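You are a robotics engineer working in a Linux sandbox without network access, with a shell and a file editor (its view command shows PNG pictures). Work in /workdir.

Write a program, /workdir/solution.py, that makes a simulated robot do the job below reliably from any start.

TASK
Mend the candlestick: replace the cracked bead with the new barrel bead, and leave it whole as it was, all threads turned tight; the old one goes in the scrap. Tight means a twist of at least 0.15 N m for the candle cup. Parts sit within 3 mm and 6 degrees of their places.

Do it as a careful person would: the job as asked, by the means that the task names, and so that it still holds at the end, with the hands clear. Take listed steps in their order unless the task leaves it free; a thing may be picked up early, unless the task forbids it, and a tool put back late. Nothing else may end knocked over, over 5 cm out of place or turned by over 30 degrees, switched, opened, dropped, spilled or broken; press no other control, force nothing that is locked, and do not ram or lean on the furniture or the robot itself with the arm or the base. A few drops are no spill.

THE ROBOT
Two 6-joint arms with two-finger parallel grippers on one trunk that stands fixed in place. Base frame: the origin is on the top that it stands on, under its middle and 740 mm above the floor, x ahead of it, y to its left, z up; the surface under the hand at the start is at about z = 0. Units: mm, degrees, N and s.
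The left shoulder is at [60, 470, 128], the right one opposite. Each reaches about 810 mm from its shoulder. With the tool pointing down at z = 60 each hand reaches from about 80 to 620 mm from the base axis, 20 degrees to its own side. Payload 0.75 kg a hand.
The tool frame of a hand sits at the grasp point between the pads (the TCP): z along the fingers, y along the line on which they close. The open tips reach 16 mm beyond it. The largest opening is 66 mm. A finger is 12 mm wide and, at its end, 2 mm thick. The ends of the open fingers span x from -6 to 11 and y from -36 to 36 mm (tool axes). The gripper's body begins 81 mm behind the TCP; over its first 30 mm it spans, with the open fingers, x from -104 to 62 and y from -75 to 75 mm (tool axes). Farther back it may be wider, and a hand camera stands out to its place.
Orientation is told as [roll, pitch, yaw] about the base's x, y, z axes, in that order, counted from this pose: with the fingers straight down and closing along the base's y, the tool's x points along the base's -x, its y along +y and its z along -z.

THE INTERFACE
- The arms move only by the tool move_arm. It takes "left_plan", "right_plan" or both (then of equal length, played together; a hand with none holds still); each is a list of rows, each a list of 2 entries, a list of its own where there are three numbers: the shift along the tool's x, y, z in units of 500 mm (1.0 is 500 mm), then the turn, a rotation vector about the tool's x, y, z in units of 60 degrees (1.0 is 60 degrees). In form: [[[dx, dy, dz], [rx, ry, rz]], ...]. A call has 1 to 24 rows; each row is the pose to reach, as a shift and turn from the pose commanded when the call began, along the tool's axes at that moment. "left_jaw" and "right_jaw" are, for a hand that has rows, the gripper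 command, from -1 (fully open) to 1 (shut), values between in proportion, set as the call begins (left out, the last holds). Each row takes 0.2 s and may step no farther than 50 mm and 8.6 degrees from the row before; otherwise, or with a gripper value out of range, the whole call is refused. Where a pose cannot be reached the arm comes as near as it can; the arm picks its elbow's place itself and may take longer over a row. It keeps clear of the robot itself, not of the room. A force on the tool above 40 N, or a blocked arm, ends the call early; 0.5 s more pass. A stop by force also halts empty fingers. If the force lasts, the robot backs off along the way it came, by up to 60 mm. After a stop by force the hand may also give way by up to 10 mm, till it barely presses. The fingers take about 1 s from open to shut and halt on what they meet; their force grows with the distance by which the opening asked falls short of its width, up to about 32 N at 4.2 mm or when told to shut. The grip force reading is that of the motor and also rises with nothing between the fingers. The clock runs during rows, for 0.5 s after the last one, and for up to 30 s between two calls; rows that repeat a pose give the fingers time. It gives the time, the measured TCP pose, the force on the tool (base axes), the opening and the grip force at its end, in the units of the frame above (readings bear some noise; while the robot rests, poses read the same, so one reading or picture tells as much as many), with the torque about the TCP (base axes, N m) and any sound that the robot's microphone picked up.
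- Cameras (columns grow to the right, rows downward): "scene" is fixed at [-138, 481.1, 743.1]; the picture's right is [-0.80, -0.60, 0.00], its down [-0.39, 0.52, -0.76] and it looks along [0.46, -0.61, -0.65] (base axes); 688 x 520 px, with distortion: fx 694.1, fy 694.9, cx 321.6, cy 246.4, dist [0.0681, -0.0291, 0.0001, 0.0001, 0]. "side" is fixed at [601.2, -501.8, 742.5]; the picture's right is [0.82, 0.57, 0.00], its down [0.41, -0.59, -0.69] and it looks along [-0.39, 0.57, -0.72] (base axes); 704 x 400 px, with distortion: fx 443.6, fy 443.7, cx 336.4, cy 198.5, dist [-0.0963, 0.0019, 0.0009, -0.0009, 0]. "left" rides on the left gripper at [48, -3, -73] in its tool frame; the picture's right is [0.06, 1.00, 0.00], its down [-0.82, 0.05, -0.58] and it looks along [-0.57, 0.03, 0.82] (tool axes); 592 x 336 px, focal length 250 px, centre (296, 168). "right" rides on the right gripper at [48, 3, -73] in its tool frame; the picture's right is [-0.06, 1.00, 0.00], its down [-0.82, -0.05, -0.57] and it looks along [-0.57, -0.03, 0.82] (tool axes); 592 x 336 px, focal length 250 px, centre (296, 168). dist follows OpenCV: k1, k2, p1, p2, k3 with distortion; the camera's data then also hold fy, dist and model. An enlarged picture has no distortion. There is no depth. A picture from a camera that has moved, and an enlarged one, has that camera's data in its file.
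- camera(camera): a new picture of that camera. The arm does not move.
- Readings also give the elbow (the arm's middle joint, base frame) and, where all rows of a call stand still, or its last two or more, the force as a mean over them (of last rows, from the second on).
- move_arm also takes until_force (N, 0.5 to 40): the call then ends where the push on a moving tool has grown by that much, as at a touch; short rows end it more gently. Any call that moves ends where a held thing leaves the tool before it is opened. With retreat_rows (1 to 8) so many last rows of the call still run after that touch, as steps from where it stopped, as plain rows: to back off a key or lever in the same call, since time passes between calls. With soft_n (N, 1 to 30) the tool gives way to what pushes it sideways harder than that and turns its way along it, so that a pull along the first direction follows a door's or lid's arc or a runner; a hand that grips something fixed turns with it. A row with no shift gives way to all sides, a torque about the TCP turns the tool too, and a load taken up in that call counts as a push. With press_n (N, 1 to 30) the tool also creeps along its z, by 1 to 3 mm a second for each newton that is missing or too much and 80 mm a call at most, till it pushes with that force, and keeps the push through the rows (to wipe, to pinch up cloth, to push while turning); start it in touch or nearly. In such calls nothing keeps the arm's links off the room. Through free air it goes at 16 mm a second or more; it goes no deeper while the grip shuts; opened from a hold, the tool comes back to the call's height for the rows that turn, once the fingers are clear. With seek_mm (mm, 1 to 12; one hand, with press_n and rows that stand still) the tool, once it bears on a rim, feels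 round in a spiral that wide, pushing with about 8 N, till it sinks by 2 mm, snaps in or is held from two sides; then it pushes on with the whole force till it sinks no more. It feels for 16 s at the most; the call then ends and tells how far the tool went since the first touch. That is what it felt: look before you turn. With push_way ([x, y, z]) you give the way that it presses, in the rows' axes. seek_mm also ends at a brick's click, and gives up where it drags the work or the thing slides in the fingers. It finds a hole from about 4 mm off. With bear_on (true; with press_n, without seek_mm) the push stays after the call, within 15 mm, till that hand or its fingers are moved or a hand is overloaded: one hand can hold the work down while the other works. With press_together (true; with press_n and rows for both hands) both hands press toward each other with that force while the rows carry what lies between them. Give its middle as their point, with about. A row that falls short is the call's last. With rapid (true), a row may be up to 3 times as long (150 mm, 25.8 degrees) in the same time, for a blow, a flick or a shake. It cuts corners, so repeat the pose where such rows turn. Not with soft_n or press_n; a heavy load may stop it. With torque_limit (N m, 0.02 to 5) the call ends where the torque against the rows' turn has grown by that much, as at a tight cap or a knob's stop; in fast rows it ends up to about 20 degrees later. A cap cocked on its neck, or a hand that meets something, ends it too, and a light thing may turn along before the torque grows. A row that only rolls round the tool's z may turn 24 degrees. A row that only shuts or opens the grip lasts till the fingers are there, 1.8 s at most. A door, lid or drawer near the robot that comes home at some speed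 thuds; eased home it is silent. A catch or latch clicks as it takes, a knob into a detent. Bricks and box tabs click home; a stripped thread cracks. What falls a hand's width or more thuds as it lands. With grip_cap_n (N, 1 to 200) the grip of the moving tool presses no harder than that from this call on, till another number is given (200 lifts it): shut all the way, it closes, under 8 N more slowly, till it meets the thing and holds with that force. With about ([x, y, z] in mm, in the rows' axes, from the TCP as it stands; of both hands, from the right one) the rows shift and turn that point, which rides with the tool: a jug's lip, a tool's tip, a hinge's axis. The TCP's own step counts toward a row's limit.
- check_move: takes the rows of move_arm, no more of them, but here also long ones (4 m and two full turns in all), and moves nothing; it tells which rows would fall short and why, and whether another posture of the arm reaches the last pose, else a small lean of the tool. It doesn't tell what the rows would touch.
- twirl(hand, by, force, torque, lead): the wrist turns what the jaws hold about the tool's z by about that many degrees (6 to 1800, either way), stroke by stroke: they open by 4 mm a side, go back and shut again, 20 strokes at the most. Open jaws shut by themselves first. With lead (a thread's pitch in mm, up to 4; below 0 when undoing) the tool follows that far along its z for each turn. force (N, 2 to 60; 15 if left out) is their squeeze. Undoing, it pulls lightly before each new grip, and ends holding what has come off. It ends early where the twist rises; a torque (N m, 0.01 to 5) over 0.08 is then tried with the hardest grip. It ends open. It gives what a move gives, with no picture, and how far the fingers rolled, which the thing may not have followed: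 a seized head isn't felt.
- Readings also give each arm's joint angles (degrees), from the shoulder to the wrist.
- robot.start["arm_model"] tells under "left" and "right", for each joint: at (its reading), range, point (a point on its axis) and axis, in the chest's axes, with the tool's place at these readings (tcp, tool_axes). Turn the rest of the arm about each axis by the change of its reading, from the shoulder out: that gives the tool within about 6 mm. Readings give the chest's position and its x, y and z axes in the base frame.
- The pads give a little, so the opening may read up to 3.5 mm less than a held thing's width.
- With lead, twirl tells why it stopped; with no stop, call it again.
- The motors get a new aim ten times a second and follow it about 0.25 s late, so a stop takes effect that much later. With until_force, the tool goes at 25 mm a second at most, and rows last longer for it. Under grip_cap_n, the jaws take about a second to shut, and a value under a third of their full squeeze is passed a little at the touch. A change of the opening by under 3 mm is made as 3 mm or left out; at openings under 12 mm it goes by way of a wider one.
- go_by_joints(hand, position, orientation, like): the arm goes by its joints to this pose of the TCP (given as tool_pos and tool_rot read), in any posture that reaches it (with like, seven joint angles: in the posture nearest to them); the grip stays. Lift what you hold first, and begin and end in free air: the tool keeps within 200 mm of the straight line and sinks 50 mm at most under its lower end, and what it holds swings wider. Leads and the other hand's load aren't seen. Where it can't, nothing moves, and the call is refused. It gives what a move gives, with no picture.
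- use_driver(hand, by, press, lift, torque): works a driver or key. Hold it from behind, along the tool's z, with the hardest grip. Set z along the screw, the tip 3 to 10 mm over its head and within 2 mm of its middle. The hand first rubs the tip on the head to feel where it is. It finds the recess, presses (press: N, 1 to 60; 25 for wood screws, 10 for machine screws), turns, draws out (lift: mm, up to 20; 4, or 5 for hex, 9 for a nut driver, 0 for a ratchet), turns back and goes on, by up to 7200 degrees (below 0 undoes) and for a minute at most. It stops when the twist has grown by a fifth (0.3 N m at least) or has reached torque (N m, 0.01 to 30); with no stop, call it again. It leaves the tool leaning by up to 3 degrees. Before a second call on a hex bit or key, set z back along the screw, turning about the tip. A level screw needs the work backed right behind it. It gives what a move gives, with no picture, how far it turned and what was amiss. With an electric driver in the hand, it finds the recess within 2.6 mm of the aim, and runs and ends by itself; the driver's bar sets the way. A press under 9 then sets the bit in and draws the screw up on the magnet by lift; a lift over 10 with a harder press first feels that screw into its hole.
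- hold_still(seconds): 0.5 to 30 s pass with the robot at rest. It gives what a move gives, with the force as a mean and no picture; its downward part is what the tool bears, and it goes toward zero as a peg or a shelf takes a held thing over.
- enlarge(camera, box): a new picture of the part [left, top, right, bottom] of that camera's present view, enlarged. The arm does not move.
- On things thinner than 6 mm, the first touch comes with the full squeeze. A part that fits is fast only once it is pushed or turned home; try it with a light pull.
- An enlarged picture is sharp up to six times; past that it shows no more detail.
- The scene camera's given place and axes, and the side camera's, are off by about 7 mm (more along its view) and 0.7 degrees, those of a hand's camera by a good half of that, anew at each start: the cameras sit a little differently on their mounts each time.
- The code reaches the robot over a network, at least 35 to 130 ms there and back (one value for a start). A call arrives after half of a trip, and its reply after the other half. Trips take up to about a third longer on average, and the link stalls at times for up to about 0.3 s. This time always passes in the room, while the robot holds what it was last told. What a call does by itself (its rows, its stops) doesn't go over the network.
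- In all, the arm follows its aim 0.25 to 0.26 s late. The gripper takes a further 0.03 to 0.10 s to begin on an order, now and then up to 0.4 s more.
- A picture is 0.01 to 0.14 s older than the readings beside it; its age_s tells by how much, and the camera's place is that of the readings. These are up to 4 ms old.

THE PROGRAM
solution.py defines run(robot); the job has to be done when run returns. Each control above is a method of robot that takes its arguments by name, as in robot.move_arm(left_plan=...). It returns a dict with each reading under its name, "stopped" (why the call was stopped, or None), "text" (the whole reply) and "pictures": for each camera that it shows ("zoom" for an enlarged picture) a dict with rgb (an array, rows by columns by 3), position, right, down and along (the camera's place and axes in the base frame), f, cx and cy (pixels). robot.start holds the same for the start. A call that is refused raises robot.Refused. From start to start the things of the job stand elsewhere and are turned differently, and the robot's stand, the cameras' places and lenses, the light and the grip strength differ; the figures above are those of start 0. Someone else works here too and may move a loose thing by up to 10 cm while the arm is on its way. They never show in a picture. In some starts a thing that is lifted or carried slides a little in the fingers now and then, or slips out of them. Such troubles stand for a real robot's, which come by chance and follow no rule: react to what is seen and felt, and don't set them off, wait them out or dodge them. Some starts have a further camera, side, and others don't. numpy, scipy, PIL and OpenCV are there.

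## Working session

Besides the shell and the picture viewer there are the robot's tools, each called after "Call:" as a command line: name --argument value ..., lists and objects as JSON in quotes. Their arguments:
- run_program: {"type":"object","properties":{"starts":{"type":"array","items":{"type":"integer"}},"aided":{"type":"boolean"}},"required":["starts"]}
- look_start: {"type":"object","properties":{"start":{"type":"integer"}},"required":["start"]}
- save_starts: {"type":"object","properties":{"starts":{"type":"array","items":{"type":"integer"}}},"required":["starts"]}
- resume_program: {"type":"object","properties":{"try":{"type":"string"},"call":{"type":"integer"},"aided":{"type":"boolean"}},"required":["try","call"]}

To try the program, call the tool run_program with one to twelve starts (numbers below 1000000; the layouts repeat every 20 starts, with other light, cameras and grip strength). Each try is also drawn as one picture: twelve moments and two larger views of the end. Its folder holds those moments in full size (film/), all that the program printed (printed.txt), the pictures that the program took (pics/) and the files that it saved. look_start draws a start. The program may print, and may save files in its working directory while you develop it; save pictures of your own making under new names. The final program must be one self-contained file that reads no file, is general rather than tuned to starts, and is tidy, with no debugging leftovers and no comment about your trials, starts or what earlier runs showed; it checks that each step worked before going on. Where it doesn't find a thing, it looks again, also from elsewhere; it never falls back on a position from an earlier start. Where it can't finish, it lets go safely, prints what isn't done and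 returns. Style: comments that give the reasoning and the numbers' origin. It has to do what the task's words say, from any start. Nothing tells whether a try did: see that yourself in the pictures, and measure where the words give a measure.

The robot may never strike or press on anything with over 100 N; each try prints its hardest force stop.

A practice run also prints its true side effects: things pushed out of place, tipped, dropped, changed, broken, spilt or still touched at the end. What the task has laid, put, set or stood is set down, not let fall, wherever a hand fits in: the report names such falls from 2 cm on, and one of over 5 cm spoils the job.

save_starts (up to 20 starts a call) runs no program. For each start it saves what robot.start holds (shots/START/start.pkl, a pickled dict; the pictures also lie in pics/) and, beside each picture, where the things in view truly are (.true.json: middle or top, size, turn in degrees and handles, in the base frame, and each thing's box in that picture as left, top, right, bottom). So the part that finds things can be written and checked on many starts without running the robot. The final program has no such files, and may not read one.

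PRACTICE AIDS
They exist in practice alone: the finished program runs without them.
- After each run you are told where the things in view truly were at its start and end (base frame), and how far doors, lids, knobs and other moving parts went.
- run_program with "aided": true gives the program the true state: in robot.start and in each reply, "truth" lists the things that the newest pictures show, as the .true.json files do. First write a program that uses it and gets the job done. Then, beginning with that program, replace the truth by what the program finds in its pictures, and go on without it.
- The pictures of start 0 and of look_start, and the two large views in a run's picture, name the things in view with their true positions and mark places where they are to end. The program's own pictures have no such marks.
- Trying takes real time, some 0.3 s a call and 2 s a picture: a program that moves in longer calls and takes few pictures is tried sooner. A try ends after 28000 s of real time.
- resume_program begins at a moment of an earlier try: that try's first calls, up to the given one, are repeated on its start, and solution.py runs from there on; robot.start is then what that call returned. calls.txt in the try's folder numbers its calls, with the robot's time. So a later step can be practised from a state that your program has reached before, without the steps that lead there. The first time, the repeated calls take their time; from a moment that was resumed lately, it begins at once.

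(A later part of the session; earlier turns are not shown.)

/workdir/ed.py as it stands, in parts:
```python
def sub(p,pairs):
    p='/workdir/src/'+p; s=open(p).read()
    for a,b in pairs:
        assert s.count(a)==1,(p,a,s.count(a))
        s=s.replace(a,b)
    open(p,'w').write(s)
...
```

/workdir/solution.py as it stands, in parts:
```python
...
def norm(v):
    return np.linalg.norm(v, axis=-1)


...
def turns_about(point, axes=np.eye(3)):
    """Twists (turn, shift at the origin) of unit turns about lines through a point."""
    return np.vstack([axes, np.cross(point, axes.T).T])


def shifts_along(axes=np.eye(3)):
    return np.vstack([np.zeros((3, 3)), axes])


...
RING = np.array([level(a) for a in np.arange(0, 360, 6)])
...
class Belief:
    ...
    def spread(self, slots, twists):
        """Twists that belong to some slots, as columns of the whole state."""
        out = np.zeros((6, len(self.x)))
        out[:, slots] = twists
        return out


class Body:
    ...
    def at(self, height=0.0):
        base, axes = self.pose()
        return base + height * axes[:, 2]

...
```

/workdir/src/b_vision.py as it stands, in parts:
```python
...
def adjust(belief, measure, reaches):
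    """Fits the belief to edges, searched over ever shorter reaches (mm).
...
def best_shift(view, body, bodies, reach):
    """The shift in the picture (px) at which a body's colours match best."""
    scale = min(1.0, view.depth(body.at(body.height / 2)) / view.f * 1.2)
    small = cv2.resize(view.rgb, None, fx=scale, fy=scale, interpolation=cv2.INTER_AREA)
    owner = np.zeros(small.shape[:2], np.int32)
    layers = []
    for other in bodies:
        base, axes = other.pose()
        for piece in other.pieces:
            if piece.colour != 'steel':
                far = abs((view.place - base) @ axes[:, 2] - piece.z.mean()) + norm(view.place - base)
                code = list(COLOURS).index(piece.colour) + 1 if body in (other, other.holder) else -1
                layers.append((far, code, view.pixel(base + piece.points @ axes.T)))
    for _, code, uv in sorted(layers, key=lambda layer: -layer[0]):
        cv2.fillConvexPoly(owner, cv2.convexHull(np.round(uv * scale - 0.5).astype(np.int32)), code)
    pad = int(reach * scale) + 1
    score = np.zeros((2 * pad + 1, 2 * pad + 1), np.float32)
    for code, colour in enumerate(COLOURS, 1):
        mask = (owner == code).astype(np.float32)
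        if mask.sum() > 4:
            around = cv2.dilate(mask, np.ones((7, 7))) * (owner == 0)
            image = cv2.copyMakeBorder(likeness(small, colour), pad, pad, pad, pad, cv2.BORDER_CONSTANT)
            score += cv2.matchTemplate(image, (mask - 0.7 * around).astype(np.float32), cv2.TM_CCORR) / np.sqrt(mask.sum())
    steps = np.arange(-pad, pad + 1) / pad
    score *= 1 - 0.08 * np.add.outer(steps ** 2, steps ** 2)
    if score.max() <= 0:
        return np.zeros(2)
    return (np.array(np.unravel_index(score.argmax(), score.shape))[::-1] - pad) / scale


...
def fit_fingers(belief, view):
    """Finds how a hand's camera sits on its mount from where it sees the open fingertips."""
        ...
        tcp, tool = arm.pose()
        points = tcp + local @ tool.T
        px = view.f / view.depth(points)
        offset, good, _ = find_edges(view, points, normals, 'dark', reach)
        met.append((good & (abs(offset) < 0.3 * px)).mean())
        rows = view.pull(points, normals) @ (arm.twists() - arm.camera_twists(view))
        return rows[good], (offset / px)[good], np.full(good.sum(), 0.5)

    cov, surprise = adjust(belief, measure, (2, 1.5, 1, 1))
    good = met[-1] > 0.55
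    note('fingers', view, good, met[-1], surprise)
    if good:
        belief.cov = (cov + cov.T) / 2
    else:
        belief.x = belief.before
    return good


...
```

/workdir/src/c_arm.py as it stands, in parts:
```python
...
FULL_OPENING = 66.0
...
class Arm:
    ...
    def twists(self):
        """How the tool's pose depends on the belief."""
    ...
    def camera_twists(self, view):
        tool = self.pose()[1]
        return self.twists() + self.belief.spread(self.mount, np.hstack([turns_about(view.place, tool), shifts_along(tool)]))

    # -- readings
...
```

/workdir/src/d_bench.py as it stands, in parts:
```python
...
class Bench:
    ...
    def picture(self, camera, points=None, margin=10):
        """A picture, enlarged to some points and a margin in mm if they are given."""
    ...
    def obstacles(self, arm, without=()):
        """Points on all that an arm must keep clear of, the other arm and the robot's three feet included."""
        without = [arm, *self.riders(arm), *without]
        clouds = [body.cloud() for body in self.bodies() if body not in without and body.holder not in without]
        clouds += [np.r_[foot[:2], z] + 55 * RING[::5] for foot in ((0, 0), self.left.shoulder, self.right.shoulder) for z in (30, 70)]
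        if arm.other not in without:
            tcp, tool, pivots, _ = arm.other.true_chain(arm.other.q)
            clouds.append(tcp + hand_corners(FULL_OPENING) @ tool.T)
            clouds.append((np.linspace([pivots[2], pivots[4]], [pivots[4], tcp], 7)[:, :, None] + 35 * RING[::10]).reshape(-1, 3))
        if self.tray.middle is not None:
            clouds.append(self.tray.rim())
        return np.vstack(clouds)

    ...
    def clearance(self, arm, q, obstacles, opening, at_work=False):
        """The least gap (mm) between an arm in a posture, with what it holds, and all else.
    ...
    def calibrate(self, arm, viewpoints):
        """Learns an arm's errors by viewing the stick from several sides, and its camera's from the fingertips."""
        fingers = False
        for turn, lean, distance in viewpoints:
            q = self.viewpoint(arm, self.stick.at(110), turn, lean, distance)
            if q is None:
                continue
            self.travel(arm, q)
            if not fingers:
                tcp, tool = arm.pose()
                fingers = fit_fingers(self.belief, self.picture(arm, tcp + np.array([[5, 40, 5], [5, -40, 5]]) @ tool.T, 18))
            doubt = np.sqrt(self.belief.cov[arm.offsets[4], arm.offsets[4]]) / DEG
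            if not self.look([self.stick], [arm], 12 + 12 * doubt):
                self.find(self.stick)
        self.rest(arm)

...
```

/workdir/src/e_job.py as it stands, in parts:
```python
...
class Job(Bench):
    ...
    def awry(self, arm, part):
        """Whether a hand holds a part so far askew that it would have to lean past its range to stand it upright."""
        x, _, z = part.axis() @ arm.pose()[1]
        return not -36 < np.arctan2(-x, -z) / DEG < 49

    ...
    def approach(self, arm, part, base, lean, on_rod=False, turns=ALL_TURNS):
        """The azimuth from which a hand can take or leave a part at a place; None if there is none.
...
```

```bash
cd /workdir && sed -n 1420,1740p solution.py
```

```text
THREAD_LENGTH = 4.0    # the cup rises by this much, 1 mm a turn, before it comes free
WRIST_STROKE = 160.0   # the wrist rolls this far either way; its stops are at 175 degrees
# (squeeze in N, mm aimed too deep). A light grip lets the running cup find its own axis, where a hard
# one would rock the stick. It slips at 0.2 N m, so the seat takes the full grip, and a press of some
# 10 N that keeps the foot from turning along.
RUNNING, SEATED = (16.0, 5.0), (FULL_GRIP, 12.0)
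# At the seat the twist grows by 0.03 N m in a step of 12 degrees. When five readings average this
# much, the last is 0.25 N m: over the 0.15 asked for by several times the mean's scatter of 0.02.
TWIST_STEP, TIGHT = 12.0, 0.19


class Job(Bench):

    def __init__(self, robot):
        super().__init__(robot)
        self.screwed_on, self.checked, self.shaken = True, False, False
        self.rise = self.lean = self.stroke = 0.0

    # -- planning

    def grip_pose(self, part, base, azimuth, lean):
        """The hand's pose for taking a part; the lowest corner of a fingertip stays above its underside."""
        tool = hand_axes(azimuth, lean)
        axis = part.axis() if part.tumbled() else UP
        floor = max(part.lowest(), self.ground(base)) if part.tumbled() else base[2]
        tcp = base + part.grip_height * axis - tool @ part.grip_point
        tip = min(tcp[2] + tool[2] @ [x, 0, FINGER_TIP] for x in (-6, 11))
        return tcp + max(0, floor + 0.6 - tip) * UP, tool

    def pose_for(self, arm, part, base, azimuth):
        """The hand's pose at which the part that it holds stands upright at a place.

        If the hand's body would then come within 12 mm of the table, the part is left leaning.
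        """
        tcp, tool = arm.pose()
        turn = turn_between(part.axis(), UP)
        if self.awry(arm, part):
            x, _, z = part.axis() @ tool
            cloud, body = part.cloud() - tcp, hand_corners(part.width)[:-4]
            for lean in np.linspace(np.arctan2(-x, -z) / DEG, 0, 60):
                axes = hand_axes(azimuth, lean)
                if (body @ axes[2]).min() > (cloud @ tool @ axes[2]).min() + 12:
                    break
            turn = axes @ tool.T
            return base - turn @ (part.at() - tcp) * [1, 1, 0] - (cloud @ turn[2]).min() * UP, axes
        turn = rotation(UP * DEG * (azimuth - heading(np.cross(turn @ tool[:, 1], UP)))) @ turn
        return base + turn @ (tcp - part.at()), turn @ tool

    def awry(self, arm, part):
        """Whether a hand holds a part so far askew that it would have to lean past its range to stand it upright."""
        x, _, z = part.axis() @ arm.pose()[1]
        return not -36 < np.arctan2(-x, -z) / DEG < 49

    def room_at(self, arm, part, tcp, tool, obstacles, rise, elbow, least):
        """The least gap of a hand at a grip, above it and behind it; -1 if one of these is out of reach."""
        gap = np.inf
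        for point in (tcp, tcp + rise * UP, tcp - part.hover * tool[:, 2]):
            q = arm.posture(point, tool, elbow)
            gap = min(gap, -1 if q is None else self.clearance(arm, q, obstacles, part.width + JAW_ROOM, at_work=True))
            if gap <= least:
                break
        return gap

    def approach(self, arm, part, base, lean, on_rod=False, turns=ALL_TURNS):
        """The azimuth from which a hand can take or leave a part at a place; None if there is none.

        With no lean given, the hand holds the part already.
        """
        obstacles = self.obstacles(arm, [part, arm.other] + [self.stick] * on_rod)
        # A grip never comes out quite as planned, so the plan leaves some reach and room to spare.
        spare = lean is not None
        rise, elbow = (ROD_TOP + 20 - base[2], 35) if on_rod else (35, 22)
        bearing, need, azimuth = heading(base - arm.shoulder), 2.5 + 1.5 * spare, None
        if part.tumbled():
            # The jaws close across its axis and the fingers point to its foot, so that raising them stands it up.
            turns = [heading(part.axis()) + 180 * (lean > 0) - bearing] + turns * int(abs(part.axis()[2]) > 0.9)
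        for turn in turns:
            tcp, tool = (self.pose_for(arm, part, base, bearing + turn) if lean is None
                         else self.grip_pose(part, base, bearing + turn, lean))
            if on_rod and hand_distance((self.stick.at(ROD_TOP) - tcp) @ tool, part.width) < 7:
                continue
            gap = self.room_at(arm, part, tcp, tool, obstacles, rise, elbow + 6 * spare, need)
            if gap > need:
                need, azimuth = gap + 1, bearing + turn
            if azimuth is not None and need > (12 if turn in HANDY_TURNS else 8):
                break
        return azimuth

    def free_spots(self, body, gap):
        """Places on the board or the bare table where a body would stand this far from all else."""
        spots, room = PLAN[::3, ::3].reshape(-1, 3).copy(), self.room[::3, ::3].ravel()
        on_board = self.board.beyond(spots) < -body.radius - 14
        free = on_board | ((self.board.beyond(spots) > body.radius + 14) & (room > body.radius + 8))
        free &= (self.tray.beyond(spots) > body.radius + gap) & (spots[:, 0] > 150) & (spots[:, 0] < self.free_to - 50)
        for other in self.bodies():
            if other is not body and other.holder is None:
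                free &= norm((spots - other.at())[:, :2]) > body.radius + other.radius + gap * (2 if other is self.stick else 1)
        spots[on_board, 2] = BOARD_TOP
        return spots[free]

    def spot_for(self, part, hands):
        """The handiest free place that each of some (arm, lean) can work at."""
        spots = self.free_spots(part, 36)
        # The arms follow best some 400 mm from their shoulders, and the board is there to hold parts.
        cost = np.mean([(norm((spots - arm.shoulder)[:, :2]) - 400) ** 2 for arm, _ in hands], 0) / 100
        cost += (0.3 + 0.5 * (len(hands) - 1)) * norm(spots - self.stick.at()) - 150 * (spots[:, 2] > 0)
        for spot in spots[np.argsort(cost)[:200:2]]:
            if all(self.approach(arm, part, spot, lean, turns=HANDY_TURNS) is not None for arm, lean in hands):
                return spot
        return None

    def hands_at(self, part, place, on_rod):
        """Yields each (arm, lean) that can take or leave a part at a place. Only the right arm works at the rod."""
        for leans in (part.leans, [] if on_rod else [lean for lean in SPARE_LEANS if lean not in part.leans]):
            for arm in [self.right] if on_rod else [self.right, self.left]:
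                for lean in leans:
                    if self.approach(arm, part, place, lean, on_rod) is not None:
                        yield arm, lean

    def plan(self, part, goal):
        """The arm, its lean and the place for a part's next trip; no place if it goes on the rod."""
        to_rod, takers = goal is self.stick, []
        end = self.stick.at(part.seat) if to_rod else self.tray.middle + TRAY_FLOOR * UP
        for arm, lean in ([(part.holder, None)] if part.holder in self.arms
                          else self.hands_at(part, part.at(), part.holder is self.stick)):
            takers.append((arm, lean))
            if goal is self.board:
                place = self.spot_for(part, [(arm, lean)])
                if place is not None:
                    return arm, lean, place
            elif not (to_rod and (arm is self.left or (self.awry(arm, part) if lean is None else lean not in part.leans))):
                if self.approach(arm, part, end, lean, to_rod) is not None:
                    return arm, lean, (None if to_rod else end)
        # No one grip serves at both ends, so the part is first set down where a better one can be taken.
        givers = [] if goal is self.board else list(self.hands_at(part, end, to_rod))
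        for giver in givers[::2]:
            for taker in takers[::2]:
                place = self.spot_for(part, [taker, giver])
                if place is not None:
                    return *taker, place
        raise Trouble('no hand can bring the %s to the %s' % (part.name, goal.name))

    # -- handling

    def look_at_rod(self, parts):
        """Measures the stick and some parts from two sides; one side will do if the other fails."""
        self.stick.unsettle([0.4, 0.4, 0])
        return self.look([self.stick] + parts, self.arms) or self.look([self.stick] + parts, [self.right])

    def holds(self, arm, part):
        """The opening tells whether shut jaws have a part; the pads give up to 3.5 mm."""
        return arm.jaw == 1 and part.width - 7 < arm.opening < part.width + 2

    def shut_on(self, arm, part, squeeze=FULL_GRIP):
        arm.set_jaws(0, squeeze)
        if not self.holds(arm, part):
            raise Setback('the jaws did not close on the %s' % part.name)

    def take_hold(self, arm, part):
        self.shut_on(arm, part)
        part.hand_over(arm)
        self.belief.reset(part.slots[4:5], 0, [0.2])      # the jaws centre it between them
        part.unsettle([0.3, 0, 0.3], 1)

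    def hover_over(self, arm, part, lean):
        """Looks at a part from just behind the grip, again if it was well off. Gives the hand's azimuth."""
        on_rod = part.holder is self.stick
        for _ in range(4):
            expected = part.at()
            azimuth = self.approach(arm, part, expected, lean, on_rod)
            if azimuth is None:
                raise Setback('the %s is out of reach' % part.name)
            tcp, tool = self.grip_pose(part, expected, azimuth, lean)
            arm.open_to(part.width + JAW_ROOM)
            self.travel(arm, self.posture(arm, tcp - part.hover * tool[:, 2], tool))
            part.unsettle([0.5, 0.5, 0.2 * on_rod])
            if on_rod:
                self.stick.unsettle([0.5, 0.5, 0])
            if not self.look([self.stick, part] if on_rod else [part], [arm]):
                part.known = on_rod
                raise Setback('the %s is not where it was' % part.name)
            if norm(part.at() - expected) < 7:
                break
        return azimuth

    def reach_for(self, arm, part, lean):
        """Brings the open jaws round a part."""
        azimuth = self.hover_over(arm, part, lean)
        tcp, tool = self.grip_pose(part, part.at(), azimuth, lean)
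        arm.settle(tcp - 9 * tool[:, 2], tool, 1.6)
        arm.settle(tcp, tool, 1.3)

    def lift(self, arm, part):
        """Raises a part straight up until it is seen to be clear of the rod, or of the table."""
        on_rod = self.offset_on_rod(part)[0] < 10
        height, azimuth = ROD_TOP + 20 if on_rod else 38, heading(np.cross(arm.pose()[1][:, 1], UP))
        for other in [] if on_rod else self.parts:
            # One that has fallen against another may have its rim under the other's.
            apart = (part.at() - other.at()) * [1, 1, 0]
            overlap = part.radius + other.radius + 3 - norm(apart)
            if other.known and other.holder is None and overlap > 0 and part.lowest() < self.ground(part.at()) + 5:
                arm.shift(overlap * unit(apart) + UP, step=3, free=False)
        for _ in range(3):
            if on_rod:
                arm.glide(*self.pose_for(arm, part, self.stick.at(height), azimuth), step=8, free=False)
            elif part.lowest() < height:
                arm.shift((height - part.lowest()) * UP, step=8, free=False)
            self.check_held(arm, part)
            if part.lowest() > height - 7:
                return
        raise Setback('the %s does not come up' % part.name)

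    def let_go(self, arm, part, holder):
        """Opens the jaws and draws the hand back along its fingers."""
        arm.set_jaws(part.width + 16)
        part.hand_over(holder)
        part.unsettle(0.7, 1)
        if holder is None:
            part.stand_at(self.ground(part.at()))
        if part is not self.cup or holder is None:
            arm.shift(-HOVER * arm.pose()[1][:, 2], step=8)

    def check_held(self, arm, part):
        """Measures a part in the hand.

        If it is not as it was gripped, it has slid down the fingers, by anything up to their tips. To
        the hand's own camera that looks much like a swing, so all cameras that see it then take part.
        """
        if not self.holds(arm, part):
            raise Setback('the %s has left the hand' % part.name)
        part.unsettle([1, 0.05, 1], 1)
        if not self.fit(self.close_ups([part], [arm]), [part], surprise_limit=25):
            base, axes = part.pose()
            cameras = [camera for camera in self.fixed + self.arms if self.frames[camera].refresh().shows(base, 12)]
            views = [view for view in self.close_ups([part], cameras, 25)
                     if view.camera is arm or in_sight(view, part, [body for body in self.bodies() if body is not part])]
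            starts = [(base - slide * UP, [3, 0.3, 3], 2 * len(views), axes, arm) for slide in (0, 6, 12, 18)]
            if not self.fit_best(views, part, starts, 0.45):
                raise Setback('the %s is not seen in the hand' % part.name)

    def set_down(self, arm, part, place):
        azimuth = self.approach(arm, part, place, None)
        if azimuth is None:
            raise Setback('no room to set the %s down' % part.name)
        self.travel(arm, self.posture(arm, *self.pose_for(arm, part, place + 32 * UP, azimuth)))
        self.check_held(arm, part)
        if self.tray.beyond(place) < 0 and not self.tray.lies_round(place, [self.picture(arm)]):
            raise Setback('the scrap tray is not where it was')
        arm.glide(*self.pose_for(arm, part, place + 6 * UP, azimuth))
        # Aiming a little too deep makes sure that it touches; the soft arm then presses with 1 or 2 N.
        arm.glide(*self.pose_for(arm, part, place - 1.5 * UP, azimuth), step=3, free=False)
        # One that is let go leaning may settle either way, so it is then looked at from all sides.
        upright = angle(part.axis(), UP) < 8
        self.let_go(arm, part, None)
        part.known = upright and self.look([part], [arm])

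    def posture(self, arm, tcp, tool):
        q = arm.posture(tcp, tool)
        if q is None:
            raise Setback('the %s arm cannot reach that far' % arm.name)
        return q

    def offset_on_rod(self, part):
        """How far a part's bore is off the rod, and its height on the stick."""
        offset = part.at() - self.stick.at()
        return norm(offset[:2]), offset[2]

    def put_on_rod(self, arm, part):
        seat = part.seat + THREAD_LENGTH * (part is self.cup)
        azimuth = self.approach(arm, part, self.stick.at(seat), None, on_rod=True)
        if azimuth is None:
            raise Setback('the rod is out of reach')

        def pose(height):
            return self.pose_for(arm, part, self.stick.at(height), azimuth)

        self.travel(arm, self.posture(arm, *pose(ROD_TOP + 20)))
        self.watch_rod()
        entry = max(seat - 1.5, ROD_TOP - 9)
        for _ in range(5):
            part.unsettle([1, 0.05, 1], 1)
            if not self.look_at_rod([part]):
                raise Setback('the %s and the rod are not both seen' % part.name)
            # The bores' chamfers catch the rod's tip from about 2.5 mm off.
            arm.settle(*pose(ROD_TOP + 5), 0.8, tries=4)
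            arm.glide(*pose(entry), step=3, free=False)
            part.unsettle([0.7, 0.05, 1], 1)
            seen = self.look_at_rod([part])
            off, height = self.offset_on_rod(part)
            if seen and off < 3 and height < max(seat + 1.8, entry + 4):
                break
            arm.shift((ROD_TOP + 20 - height) * UP, step=6)
        else:
            self.carry(part, self.board)
            part.known = False
            raise Setback('the %s would not go on the rod' % part.name)
        if entry > seat:
            if entry > seat + 12:
                arm.glide(*pose(seat + 6), step=7, free=False)
            arm.glide(*pose(seat - 1.5), step=3, free=False)
        self.let_go(arm, part, self.stick)
        part.put(self.stick.at(seat), [1, 1, 1.2], 1, holder=self.stick)
        seen = self.look_at_rod([part])
        off, height = self.offset_on_rod(part)
        if not seen or off > 3 or abs(height - seat) > 2:
            raise Setback('the %s does not sit on its seat' % part.name)

    def pick_up(self, arm, part, lean):
        self.reach_for(arm, part, lean)
        self.take_hold(arm, part)
        self.lift(arm, part)

    def stand_up(self, part):
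        """Takes a tumbled part with the hand leaning far one way, and sets it down leaning the other way."""
        half_way = angle(part.axis(), UP) / 2
        for lean in sorted(TUMBLED_LEANS, key=lambda lean: abs(abs(lean - 5) - half_way)):
            for arm in (self.right, self.left):
                if self.approach(arm, part, part.at(), lean) is not None:
                    self.make_room(arm, part.at())
                    self.pick_up(arm, part, lean)
                    return self.carry(part, self.board)
```

```bash
cd /workdir && sed -n 1740,2031p solution.py
```

```text
                    return self.carry(part, self.board)
        raise Trouble('the %s lies where no hand can take it' % part.name)

    def carry(self, part, goal):
        """One trip of a part: to its goal, or to where it can be taken better."""
        if part.tumbled():
            return self.stand_up(part)
        arm, lean, place = self.plan(part, goal)
        for point in [part.at()] * (part.holder is None) + [place] * (place is not None):
            self.make_room(arm, point)
        if part.holder is not arm:
            self.pick_up(arm, part, lean)
        if place is None:
            self.put_on_rod(arm, part)
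        else:
            self.set_down(arm, part, place)

    # -- the thread

    def on_cup(self, turn, depth=0.0):
        """The hand's pose round the cup, turned clockwise by some degrees from the arm's own bearing."""
        tcp = self.stick.at(self.cup.seat + THREAD_LENGTH / 2 + self.cup.grip_height - depth)
        return tcp, hand_axes(heading(tcp - self.right.shoulder) - turn, self.lean)

    def reach_for_cup(self, swing, elbow):
        """Brings the open jaws round the cup: straight down if the arm reaches, so that the wrist alone turns.

        Else the hand leans, as little as keeps the elbow bent while it swings so far to either side.
        """
        arm, cup = self.right, self.cup
        obstacles = self.obstacles(arm, [self.stick, self.left])
        for self.lean in (0, 15, 20, 25, 30, 35, 40):
            self.stroke, bend = (swing, elbow) if self.lean else (WRIST_STROKE, 40)
            postures = [arm.posture(*self.on_cup(turn), bend) for turn in (-self.stroke, 0, self.stroke)]
            if (all(q is not None and self.clearance(arm, q, obstacles, FULL_OPENING, at_work=True) > 10 for q in postures)
                    and self.approach(arm, cup, cup.at(), self.lean, on_rod=True) is not None):
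                self.watch_rod()
                return self.reach_for(arm, cup, self.lean)
        raise Trouble('the candle cup is out of reach')

    def wind_to(self, turn, depth=0.0):
        """Turns the hand about the cup's axis, aiming some mm too deep if it is to press."""
        arm = self.right
        if self.lean == 0:
            now = arm.command[5] / DEG
            arm.roll_to(turn)
        else:
            now = heading(self.stick.at() - arm.shoulder) - heading(np.cross(arm.pose()[1][:, 1], UP))
            path = [arm.q]
            for step in np.linspace(now, turn, int(abs(turn - now) / 6.5) + 2)[1:]:
                path.append(arm.readings_for(*self.on_cup(step, depth), path[-1])[0])
            arm.follow(path[1:], free=depth == 0)
        if depth:
            self.expect_cup(self.rise - (turn - now) / 360)

    def expect_cup(self, rise, sigma=0.4):
        """Notes how far the cup is up its thread."""
        self.rise = float(np.clip(rise, 0, THREAD_LENGTH))
        self.cup.put(self.stick.at(self.cup.seat + self.rise), [0.3, 0.3, sigma], 0.3, holder=self.stick)

    def grip_cup(self, turn, squeeze, depth):
        """Turns the open hand to the start of a stroke, centres it over the stick, and grips the cup."""
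        arm = self.right
        self.release_cup()
        self.wind_to(turn)
        self.stick.unsettle([1, 1, 0])
        if not (self.look([self.stick], [self.left] + [arm] * (self.lean > 0)) or self.look([self.stick], self.fixed)):
            raise Setback('the candlestick is not where it was')
        (tcp, tool), (at, axes) = self.on_cup(turn), arm.pose()
        if norm((at - tcp) * [1, 1, 0.35]) > 1.6 or angle(tool[:, 2], axes[:, 2]) > 1:
            arm.settle(tcp, turn_between(axes[:, 2], tool[:, 2]) @ axes, 1.2)
        if self.lean == 0:
            arm.relax()
        self.shut_on(arm, self.cup, squeeze)
        if self.lean == 0:
            arm.press_down(depth)

    def release_cup(self):
        if self.right.jaw == 1:
            self.right.relax()
            self.right.set_jaws(self.cup.width + 16)

    def run_cup(self, way, grip):
        """One whole stroke, clockwise (1) or back (-1)."""
        self.grip_cup(-way * self.stroke, *grip)
        self.wind_to(way * self.stroke, grip[1])

    def measure_rise(self):
        """Lets go of the cup, and measures how far it is up its thread from just above it."""
        self.release_cup()
        self.wind_to(0)
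        self.stick.unsettle([1.5, 1.5, 0])
        self.expect_cup(self.rise, 1.8)
        self.hover_over(self.right, self.cup, self.lean)
        rise = self.offset_on_rod(self.cup)[1] - self.cup.seat
        # Counted turns are finer than the camera, unless they are plainly wrong.
        if abs(rise - self.rise) > 1:
            self.expect_cup(rise)
        return rise

    def unscrew(self):
        """Turns the cup until 1.5 more turns raise it no further; on its thread they raise it by 1.5 mm."""
        before = self.rise
        for _ in range(5):
            self.reach_for_cup(60, 52)
            turns = max(THREAD_LENGTH + 0.3 - self.rise, 1.5)
            for _ in range(int(np.ceil(turns * 180 / self.stroke))):
                self.run_cup(-1, SEATED if self.rise < 0.3 else RUNNING)
            rise = self.measure_rise()
            if rise > THREAD_LENGTH / 2 and rise - before < 0.75:
                self.screwed_on = False
                return
            before = rise
        raise Setback('the cup does not come loose')

    def screw_tight(self):
        """Runs the cup down in whole strokes to near its seat, then in small steps until the twist is there."""
        self.reach_for_cup(60, 52)
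        while self.rise - self.stroke / 180 > 0.25:
            self.run_cup(1, RUNNING)
        if self.lean:
            # The less the hand leans, the better its wrist feels the twist.
            self.measure_rise()
            self.reach_for_cup(30, 44)
        turns, twists = np.arange(-self.stroke, self.stroke + 1, TWIST_STEP), []
        for step in range(int((self.rise + 1.5) * 360 / TWIST_STEP)):
            k = step % (len(turns) - 1)
            if k == 0:
                self.grip_cup(turns[0], *SEATED)
            self.wind_to(turns[k + 1], SEATED[1])
            twists.append(self.right.twist())
            # What the wrist reads while the cup still runs freely is its own friction, 0.05 to 0.14 N m.
            friction = np.clip(np.median(twists[:max(8, step - 8)]), 0.05, 0.14)
            if step > 1 and np.mean(twists[-5:]) - friction > TIGHT:
                break
        else:
            self.measure_rise()
            raise Setback('the cup does not get tight')
        self.expect_cup(0)
        if self.measure_rise() > 1.6:
            raise Setback('the cup is tight but not down on the pan')
        self.screwed_on = True

    # -- setbacks

    def back_off(self, arm):
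        """Gets a hand out from among things: straight up if it has a part, else open and back along its fingers."""
        for part in self.riders(arm):
            if self.holds(arm, part):
                return self.lift(arm, part)
            part.hand_over(None)
            part.known = False
        arm.set_jaws(min(FULL_OPENING, max(arm.opening, 52)) if arm.jaw == 1 else (1 - arm.jaw) * FULL_OPENING / 2)
        if self.clearance(arm, arm.q, self.obstacles(arm), arm.opening) < 15:
            arm.shift(-25 * arm.pose()[1][:, 2])

    def take_stock(self):
        """Gets the hands clear and finds out afresh where everything is."""
        for arm in self.arms:
            self.back_off(arm)
        if not self.look([self.stick], self.fixed + self.stand_back()):
            self.find(self.stick)
        if not self.tray.known:
            self.find(self.tray)
        # What fell may have knocked its neighbours away, and may lie just where one of them stood.
        lost = [part.at() for part in self.parts if not part.known]
        for part in self.parts:
            if part.holder is None and self.tray.beyond(part.at()) > 0:
                part.known &= all(norm((part.at() - place)[:2]) > 100 for place in lost)
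        # The largest come first, since a small part's outline may match a piece of a large one.
        for part in sorted(self.parts, key=lambda part: -part.radius):
            if not part.known:
                self.find_lost(part)
        self.free_to = max(self.free_to, self.front())

    def find_lost(self, part):
        """A part that slips over the rod mostly slides back to its seat; else it is sought on the table."""
        last = part.at()
        if self.offset_on_rod(part)[0] < 30 and all(other.seat < part.seat for other in self.riders(self.stick)):
            self.watch_rod()
            seat = part.seat + THREAD_LENGTH * (part is self.cup)
            part.put(self.stick.at(seat), [1, 1, 1.2], 1, holder=self.stick)
            if self.fit(self.close_ups([self.stick], self.fixed + [self.left]), [self.stick, part], least=0.45):
                return
            part.put(last, 1, 1)
            part.known = False
        self.find(part)

    # -- the order of work

    def scrapped(self):
        return self.old_bead.holder is None and self.tray.beyond(self.old_bead.at(15)) < -10

    def check_work(self):
        """Looks at the mended stick part by part, and at the bead in the tray."""
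        self.rest(self.right)
        self.watch_rod()
        for part in self.riders(self.stick):
            part.unsettle(0.3, 0.3)
        self.stick.unsettle([0.4, 0.4, 0])
        if not self.look([self.stick] + self.riders(self.stick), self.arms + self.fixed):
            raise Setback('the mended candlestick is not seen whole')
        for part in self.riders(self.stick):
            off, height = self.offset_on_rod(part)
            if off > 3 or abs(height - part.seat) > 3:
                raise Trouble('the %s is off its place' % part.name)
        self.rest(self.left)
        bead, cameras = self.old_bead, self.fixed + self.arms
        bead.known = self.look([bead], cameras)
        if not (bead.known and self.tray.lies_round(bead.at(), self.close_ups([bead], cameras, 25))):
            raise Setback('the cracked bead is not seen in the scrap')
        self.checked = self.scrapped()

    def next_step(self):
        """What is to be done next follows from how things stand, so the job can go on after any setback."""
        if not self.surveyed:
            return 'look over the table', self.survey
        if self.shaken or not all(part.known for part in self.parts):
            return 'take stock', self.take_stock
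        if self.old_bead.holder is self.stick:
            if self.screwed_on:
                return 'unscrew the candle cup', self.unscrew
            for part in [self.cup] + self.upper_parts:
                if part.holder is not None:
                    return 'take off the ' + part.name, lambda: self.carry(part, self.board)
        if not self.scrapped():
            return 'put the cracked bead in the scrap', lambda: self.carry(self.old_bead, self.tray)
        for part in [self.new_bead] + self.upper_parts[::-1] + [self.cup]:
            if part.holder is not self.stick:
                return 'put on the ' + part.name, lambda: self.carry(part, self.stick)
        if not self.screwed_on:
            return 'screw the candle cup tight', self.screw_tight
        if not self.checked:
            return 'check the work', self.check_work
        return None, None

    def work(self):
        """Takes step after step; after a setback it takes stock and tries again, a few times for each step."""
        tries = []
        while True:
            name, step = self.next_step()
            if step is None:
                return
            tries.append(name)
            if tries.count(name) > (24 if step == self.take_stock else 8):
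                raise Trouble('could not ' + name)
            try:
                step()
                self.shaken = False
            except (Setback, self.robot.Refused) as setback:
                print('Setback in "%s": %s' % (name, setback))
                self.shaken = True

    def put_away(self, arm):
        """Sets down what a hand holds: on a free place, or failing that on what lies under it."""
        for part in self.riders(arm):
            try:
                self.carry(part, self.board)
            except (Setback, Trouble):
                if part.holder is arm:
                    below = [body.at(body.height)[2] for body in self.bodies()
                             if body is not part and norm((body.at() - part.at())[:2]) < body.radius + part.radius]
                    arm.shift((max(below + [self.ground(part.at())]) - part.at()[2]) * UP, step=5, free=False)
                    self.let_go(arm, part, None)

    def leave(self):
        """Empties the hands and takes them clear, as far as each of these moves can be made."""
        for arm in self.arms:
            for move in (self.back_off, self.put_away, self.rest):
                try:
                    move(arm)
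                except (Setback, self.robot.Refused) as setback:
                    print('The %s hand could not be cleared: %s' % (arm.name, setback))

    def undone(self):
        whole = all(part.holder is self.stick for part in [self.cup] + self.upper_parts)
        return [text for done, text in ((self.surveyed and self.scrapped(), 'the cracked bead is not in the scrap'),
                                        (self.new_bead.holder is self.stick, 'the new bead is not on the stick'),
                                        (whole, 'the stick is not whole'),
                                        (self.screwed_on and self.rise < 1, 'the candle cup is not tight'),
                                        (self.checked, 'the work is not checked')) if not done]


def run(robot):
    job = Job(robot)
    try:
        job.work()
    except Exception as trouble:      # whatever ends the work, the hands must not be left holding a part
        print('Giving up: %s.' % trouble)
    job.leave()
    print('Not done: %s.' % '; '.join(job.undone()) if job.undone() else 'The candlestick is mended.')
```

```bash
cd /workdir && cp -r src src_bak_036 && grep -n "surprise" src/b_vision.py && cat ed.py && python3 - <<'EOF'
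from ed import *
sub('b_vision.py',[
("""            score += cv2.matchTemplate(image, (mask - 0.7 * around).astype(np.float32), cv2.TM_CCORR) / np.sqrt(mask.sum())
""","""            template = (mask - 0.7 * around).astype(np.float32)
            score += cv2.matchTemplate(image, template, cv2.TM_CCORR) / np.sqrt(mask.sum())
"""),
("""    cov, surprise = adjust(belief, measure, (2, 1.5, 1, 1))
""","""    cov, _ = adjust(belief, measure, (2, 1.5, 1, 1))
""")])
sub('c_arm.py',[
("""        return self.twists() + self.belief.spread(self.mount, np.hstack([turns_about(view.place, tool), shifts_along(tool)]))
""","""        mount = np.hstack([turns_about(view.place, tool), shifts_along(tool)])
        return self.twists() + self.belief.spread(self.mount, mount)
""")])
sub('d_bench.py',[
("""        clouds += [np.r_[foot[:2], z] + 55 * RING[::5] for foot in ((0, 0), self.left.shoulder, self.right.shoulder) for z in (30, 70)]
""","""        clouds += [np.r_[foot[:2], z] + 55 * RING[::5]
                   for foot in ((0, 0), self.left.shoulder, self.right.shoulder) for z in (30, 70)]
"""),
("""            clouds.append((np.linspace([pivots[2], pivots[4]], [pivots[4], tcp], 7)[:, :, None] + 35 * RING[::10]).reshape(-1, 3))
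""","""            links = np.linspace([pivots[2], pivots[4]], [pivots[4], tcp], 7)
            clouds.append((links[:, :, None] + 35 * RING[::10]).reshape(-1, 3))
"""),
("""                fingers = fit_fingers(self.belief, self.picture(arm, tcp + np.array([[5, 40, 5], [5, -40, 5]]) @ tool.T, 18))
""","""                tips = tcp + np.array([[5, 40, 5], [5, -40, 5]]) @ tool.T
                fingers = fit_fingers(self.belief, self.picture(arm, tips, 18))
""")])
sub('e_job.py',[
("""                free &= norm((spots - other.at())[:, :2]) > body.radius + other.radius + gap * (2 if other is self.stick else 1)
""","""                apart = body.radius + other.radius + gap * (2 if other is self.stick else 1)
                free &= norm((spots - other.at())[:, :2]) > apart
"""),
("""            elif not (to_rod and (arm is self.left or (self.awry(arm, part) if lean is None else lean not in part.leans))):
                if self.approach(arm, part, end, lean, to_rod) is not None:
                    return arm, lean, (None if to_rod else end)
""","""                continue
            suits_rod = arm is self.right and (not self.awry(arm, part) if lean is None else lean in part.leans)
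            if (suits_rod or not to_rod) and self.approach(arm, part, end, lean, to_rod) is not None:
                return arm, lean, (None if to_rod else end)
"""),
("""            if (all(q is not None and self.clearance(arm, q, obstacles, FULL_OPENING, at_work=True) > 10 for q in postures)
                    and self.approach(arm, cup, cup.at(), self.lean, on_rod=True) is not None):
""","""            clear = all(q is not None and self.clearance(arm, q, obstacles, FULL_OPENING, at_work=True) > 10
                        for q in postures)
            if clear and self.approach(arm, cup, cup.at(), self.lean, on_rod=True) is not None:
""")])
EOF
grep -n "surprise" src/b_vision.py; python3 fin.py; grep -n "def plan(self" -A 24 solution.py
```

```text
168:    offset and its noise. The covariance after the fit and the surprise (the
214:def fit(belief, views, wanted, bodies, arms, least=0.35, surprise_limit=60):
257:    cov, surprise = adjust(belief, measure, np.r_[np.geomspace(doubt + 1.5, 1.5, 3 + int(doubt / 2)), 1.2, 1.2])
259:    good = share > least and surprise < surprise_limit
260:    note('fit', views, wanted, bodies, arms, good, met, surprise)
312:    cov, surprise = adjust(belief, measure, (2, 1.5, 1, 1))
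314:    note('fingers', view, good, met[-1], surprise)
def sub(p,pairs):
    p='/workdir/src/'+p; s=open(p).read()
    for a,b in pairs:
        assert s.count(a)==1,(p,a,s.count(a))
        s=s.replace(a,b)
    open(p,'w').write(s)
def cut(p,a,b,new):
    p='/workdir/src/'+p; s=open(p).read(); i=s.index(a); j=s.index(b,i); open(p,'w').write(s[:i]+new+s[j:])
168:    offset and its noise. The covariance after the fit and the surprise (the
215:def fit(belief, views, wanted, bodies, arms, least=0.35, surprise_limit=60):
258:    cov, surprise = adjust(belief, measure, np.r_[np.geomspace(doubt + 1.5, 1.5, 3 + int(doubt / 2)), 1.2, 1.2])
260:    good = share > least and surprise < surprise_limit
261:    note('fit', views, wanted, bodies, arms, good, met, surprise)
315:    note('fingers', view, good, met[-1], surprise)
unused camera_pose view
unused attrs set()
2039 lines; long: []
1545:    def plan(self, part, goal):
1546-        """The arm, its lean and the place for a part's next trip; no place if it goes on the rod."""
1547-        to_rod, takers = goal is self.stick, []
1548-        end = self.stick.at(part.seat) if to_rod else self.tray.middle + TRAY_FLOOR * UP
1549-        for arm, lean in ([(part.holder, None)] if part.holder in self.arms
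1550-                          else self.hands_at(part, part.at(), part.holder is self.stick)):
1551-            takers.append((arm, lean))
1552-            if goal is self.board:
1553-                place = self.spot_for(part, [(arm, lean)])
1554-                if place is not None:
1555-                    return arm, lean, place
1556-                continue
1557-            suits_rod = arm is self.right and (not self.awry(arm, part) if lean is None else lean in part.leans)
1558-            if (suits_rod or not to_rod) and self.approach(arm, part, end, lean, to_rod) is not None:
1559-                return arm, lean, (None if to_rod else end)
1560-        # No one grip serves at both ends, so the part is first set down where a better one can be taken.
1561-        givers = [] if goal is self.board else list(self.hands_at(part, end, to_rod))
1562-        for giver in givers[::2]:
1563-            for taker in takers[::2]:
1564-                place = self.spot_for(part, [taker, giver])
1565-                if place is not None:
1566-                    return *taker, place
1567-        raise Trouble('no hand can bring the %s to the %s' % (part.name, goal.name))
1568-
1569-    # -- handling
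```

```bash
cd /workdir && sed -i "s/note('fingers', view, good, met\[-1\], surprise)/note('fingers', view, good, met[-1], 0)/" src/b_vision.py && python3 fin.py && python3 -m py_compile solution.py && md5sum solution.py && cp solution.py final_037.py
```

```text
unused camera_pose view
unused attrs set()
2039 lines; long: []
656ec708827e04ffc68d2cc55f5d2e8f  solution.py
```

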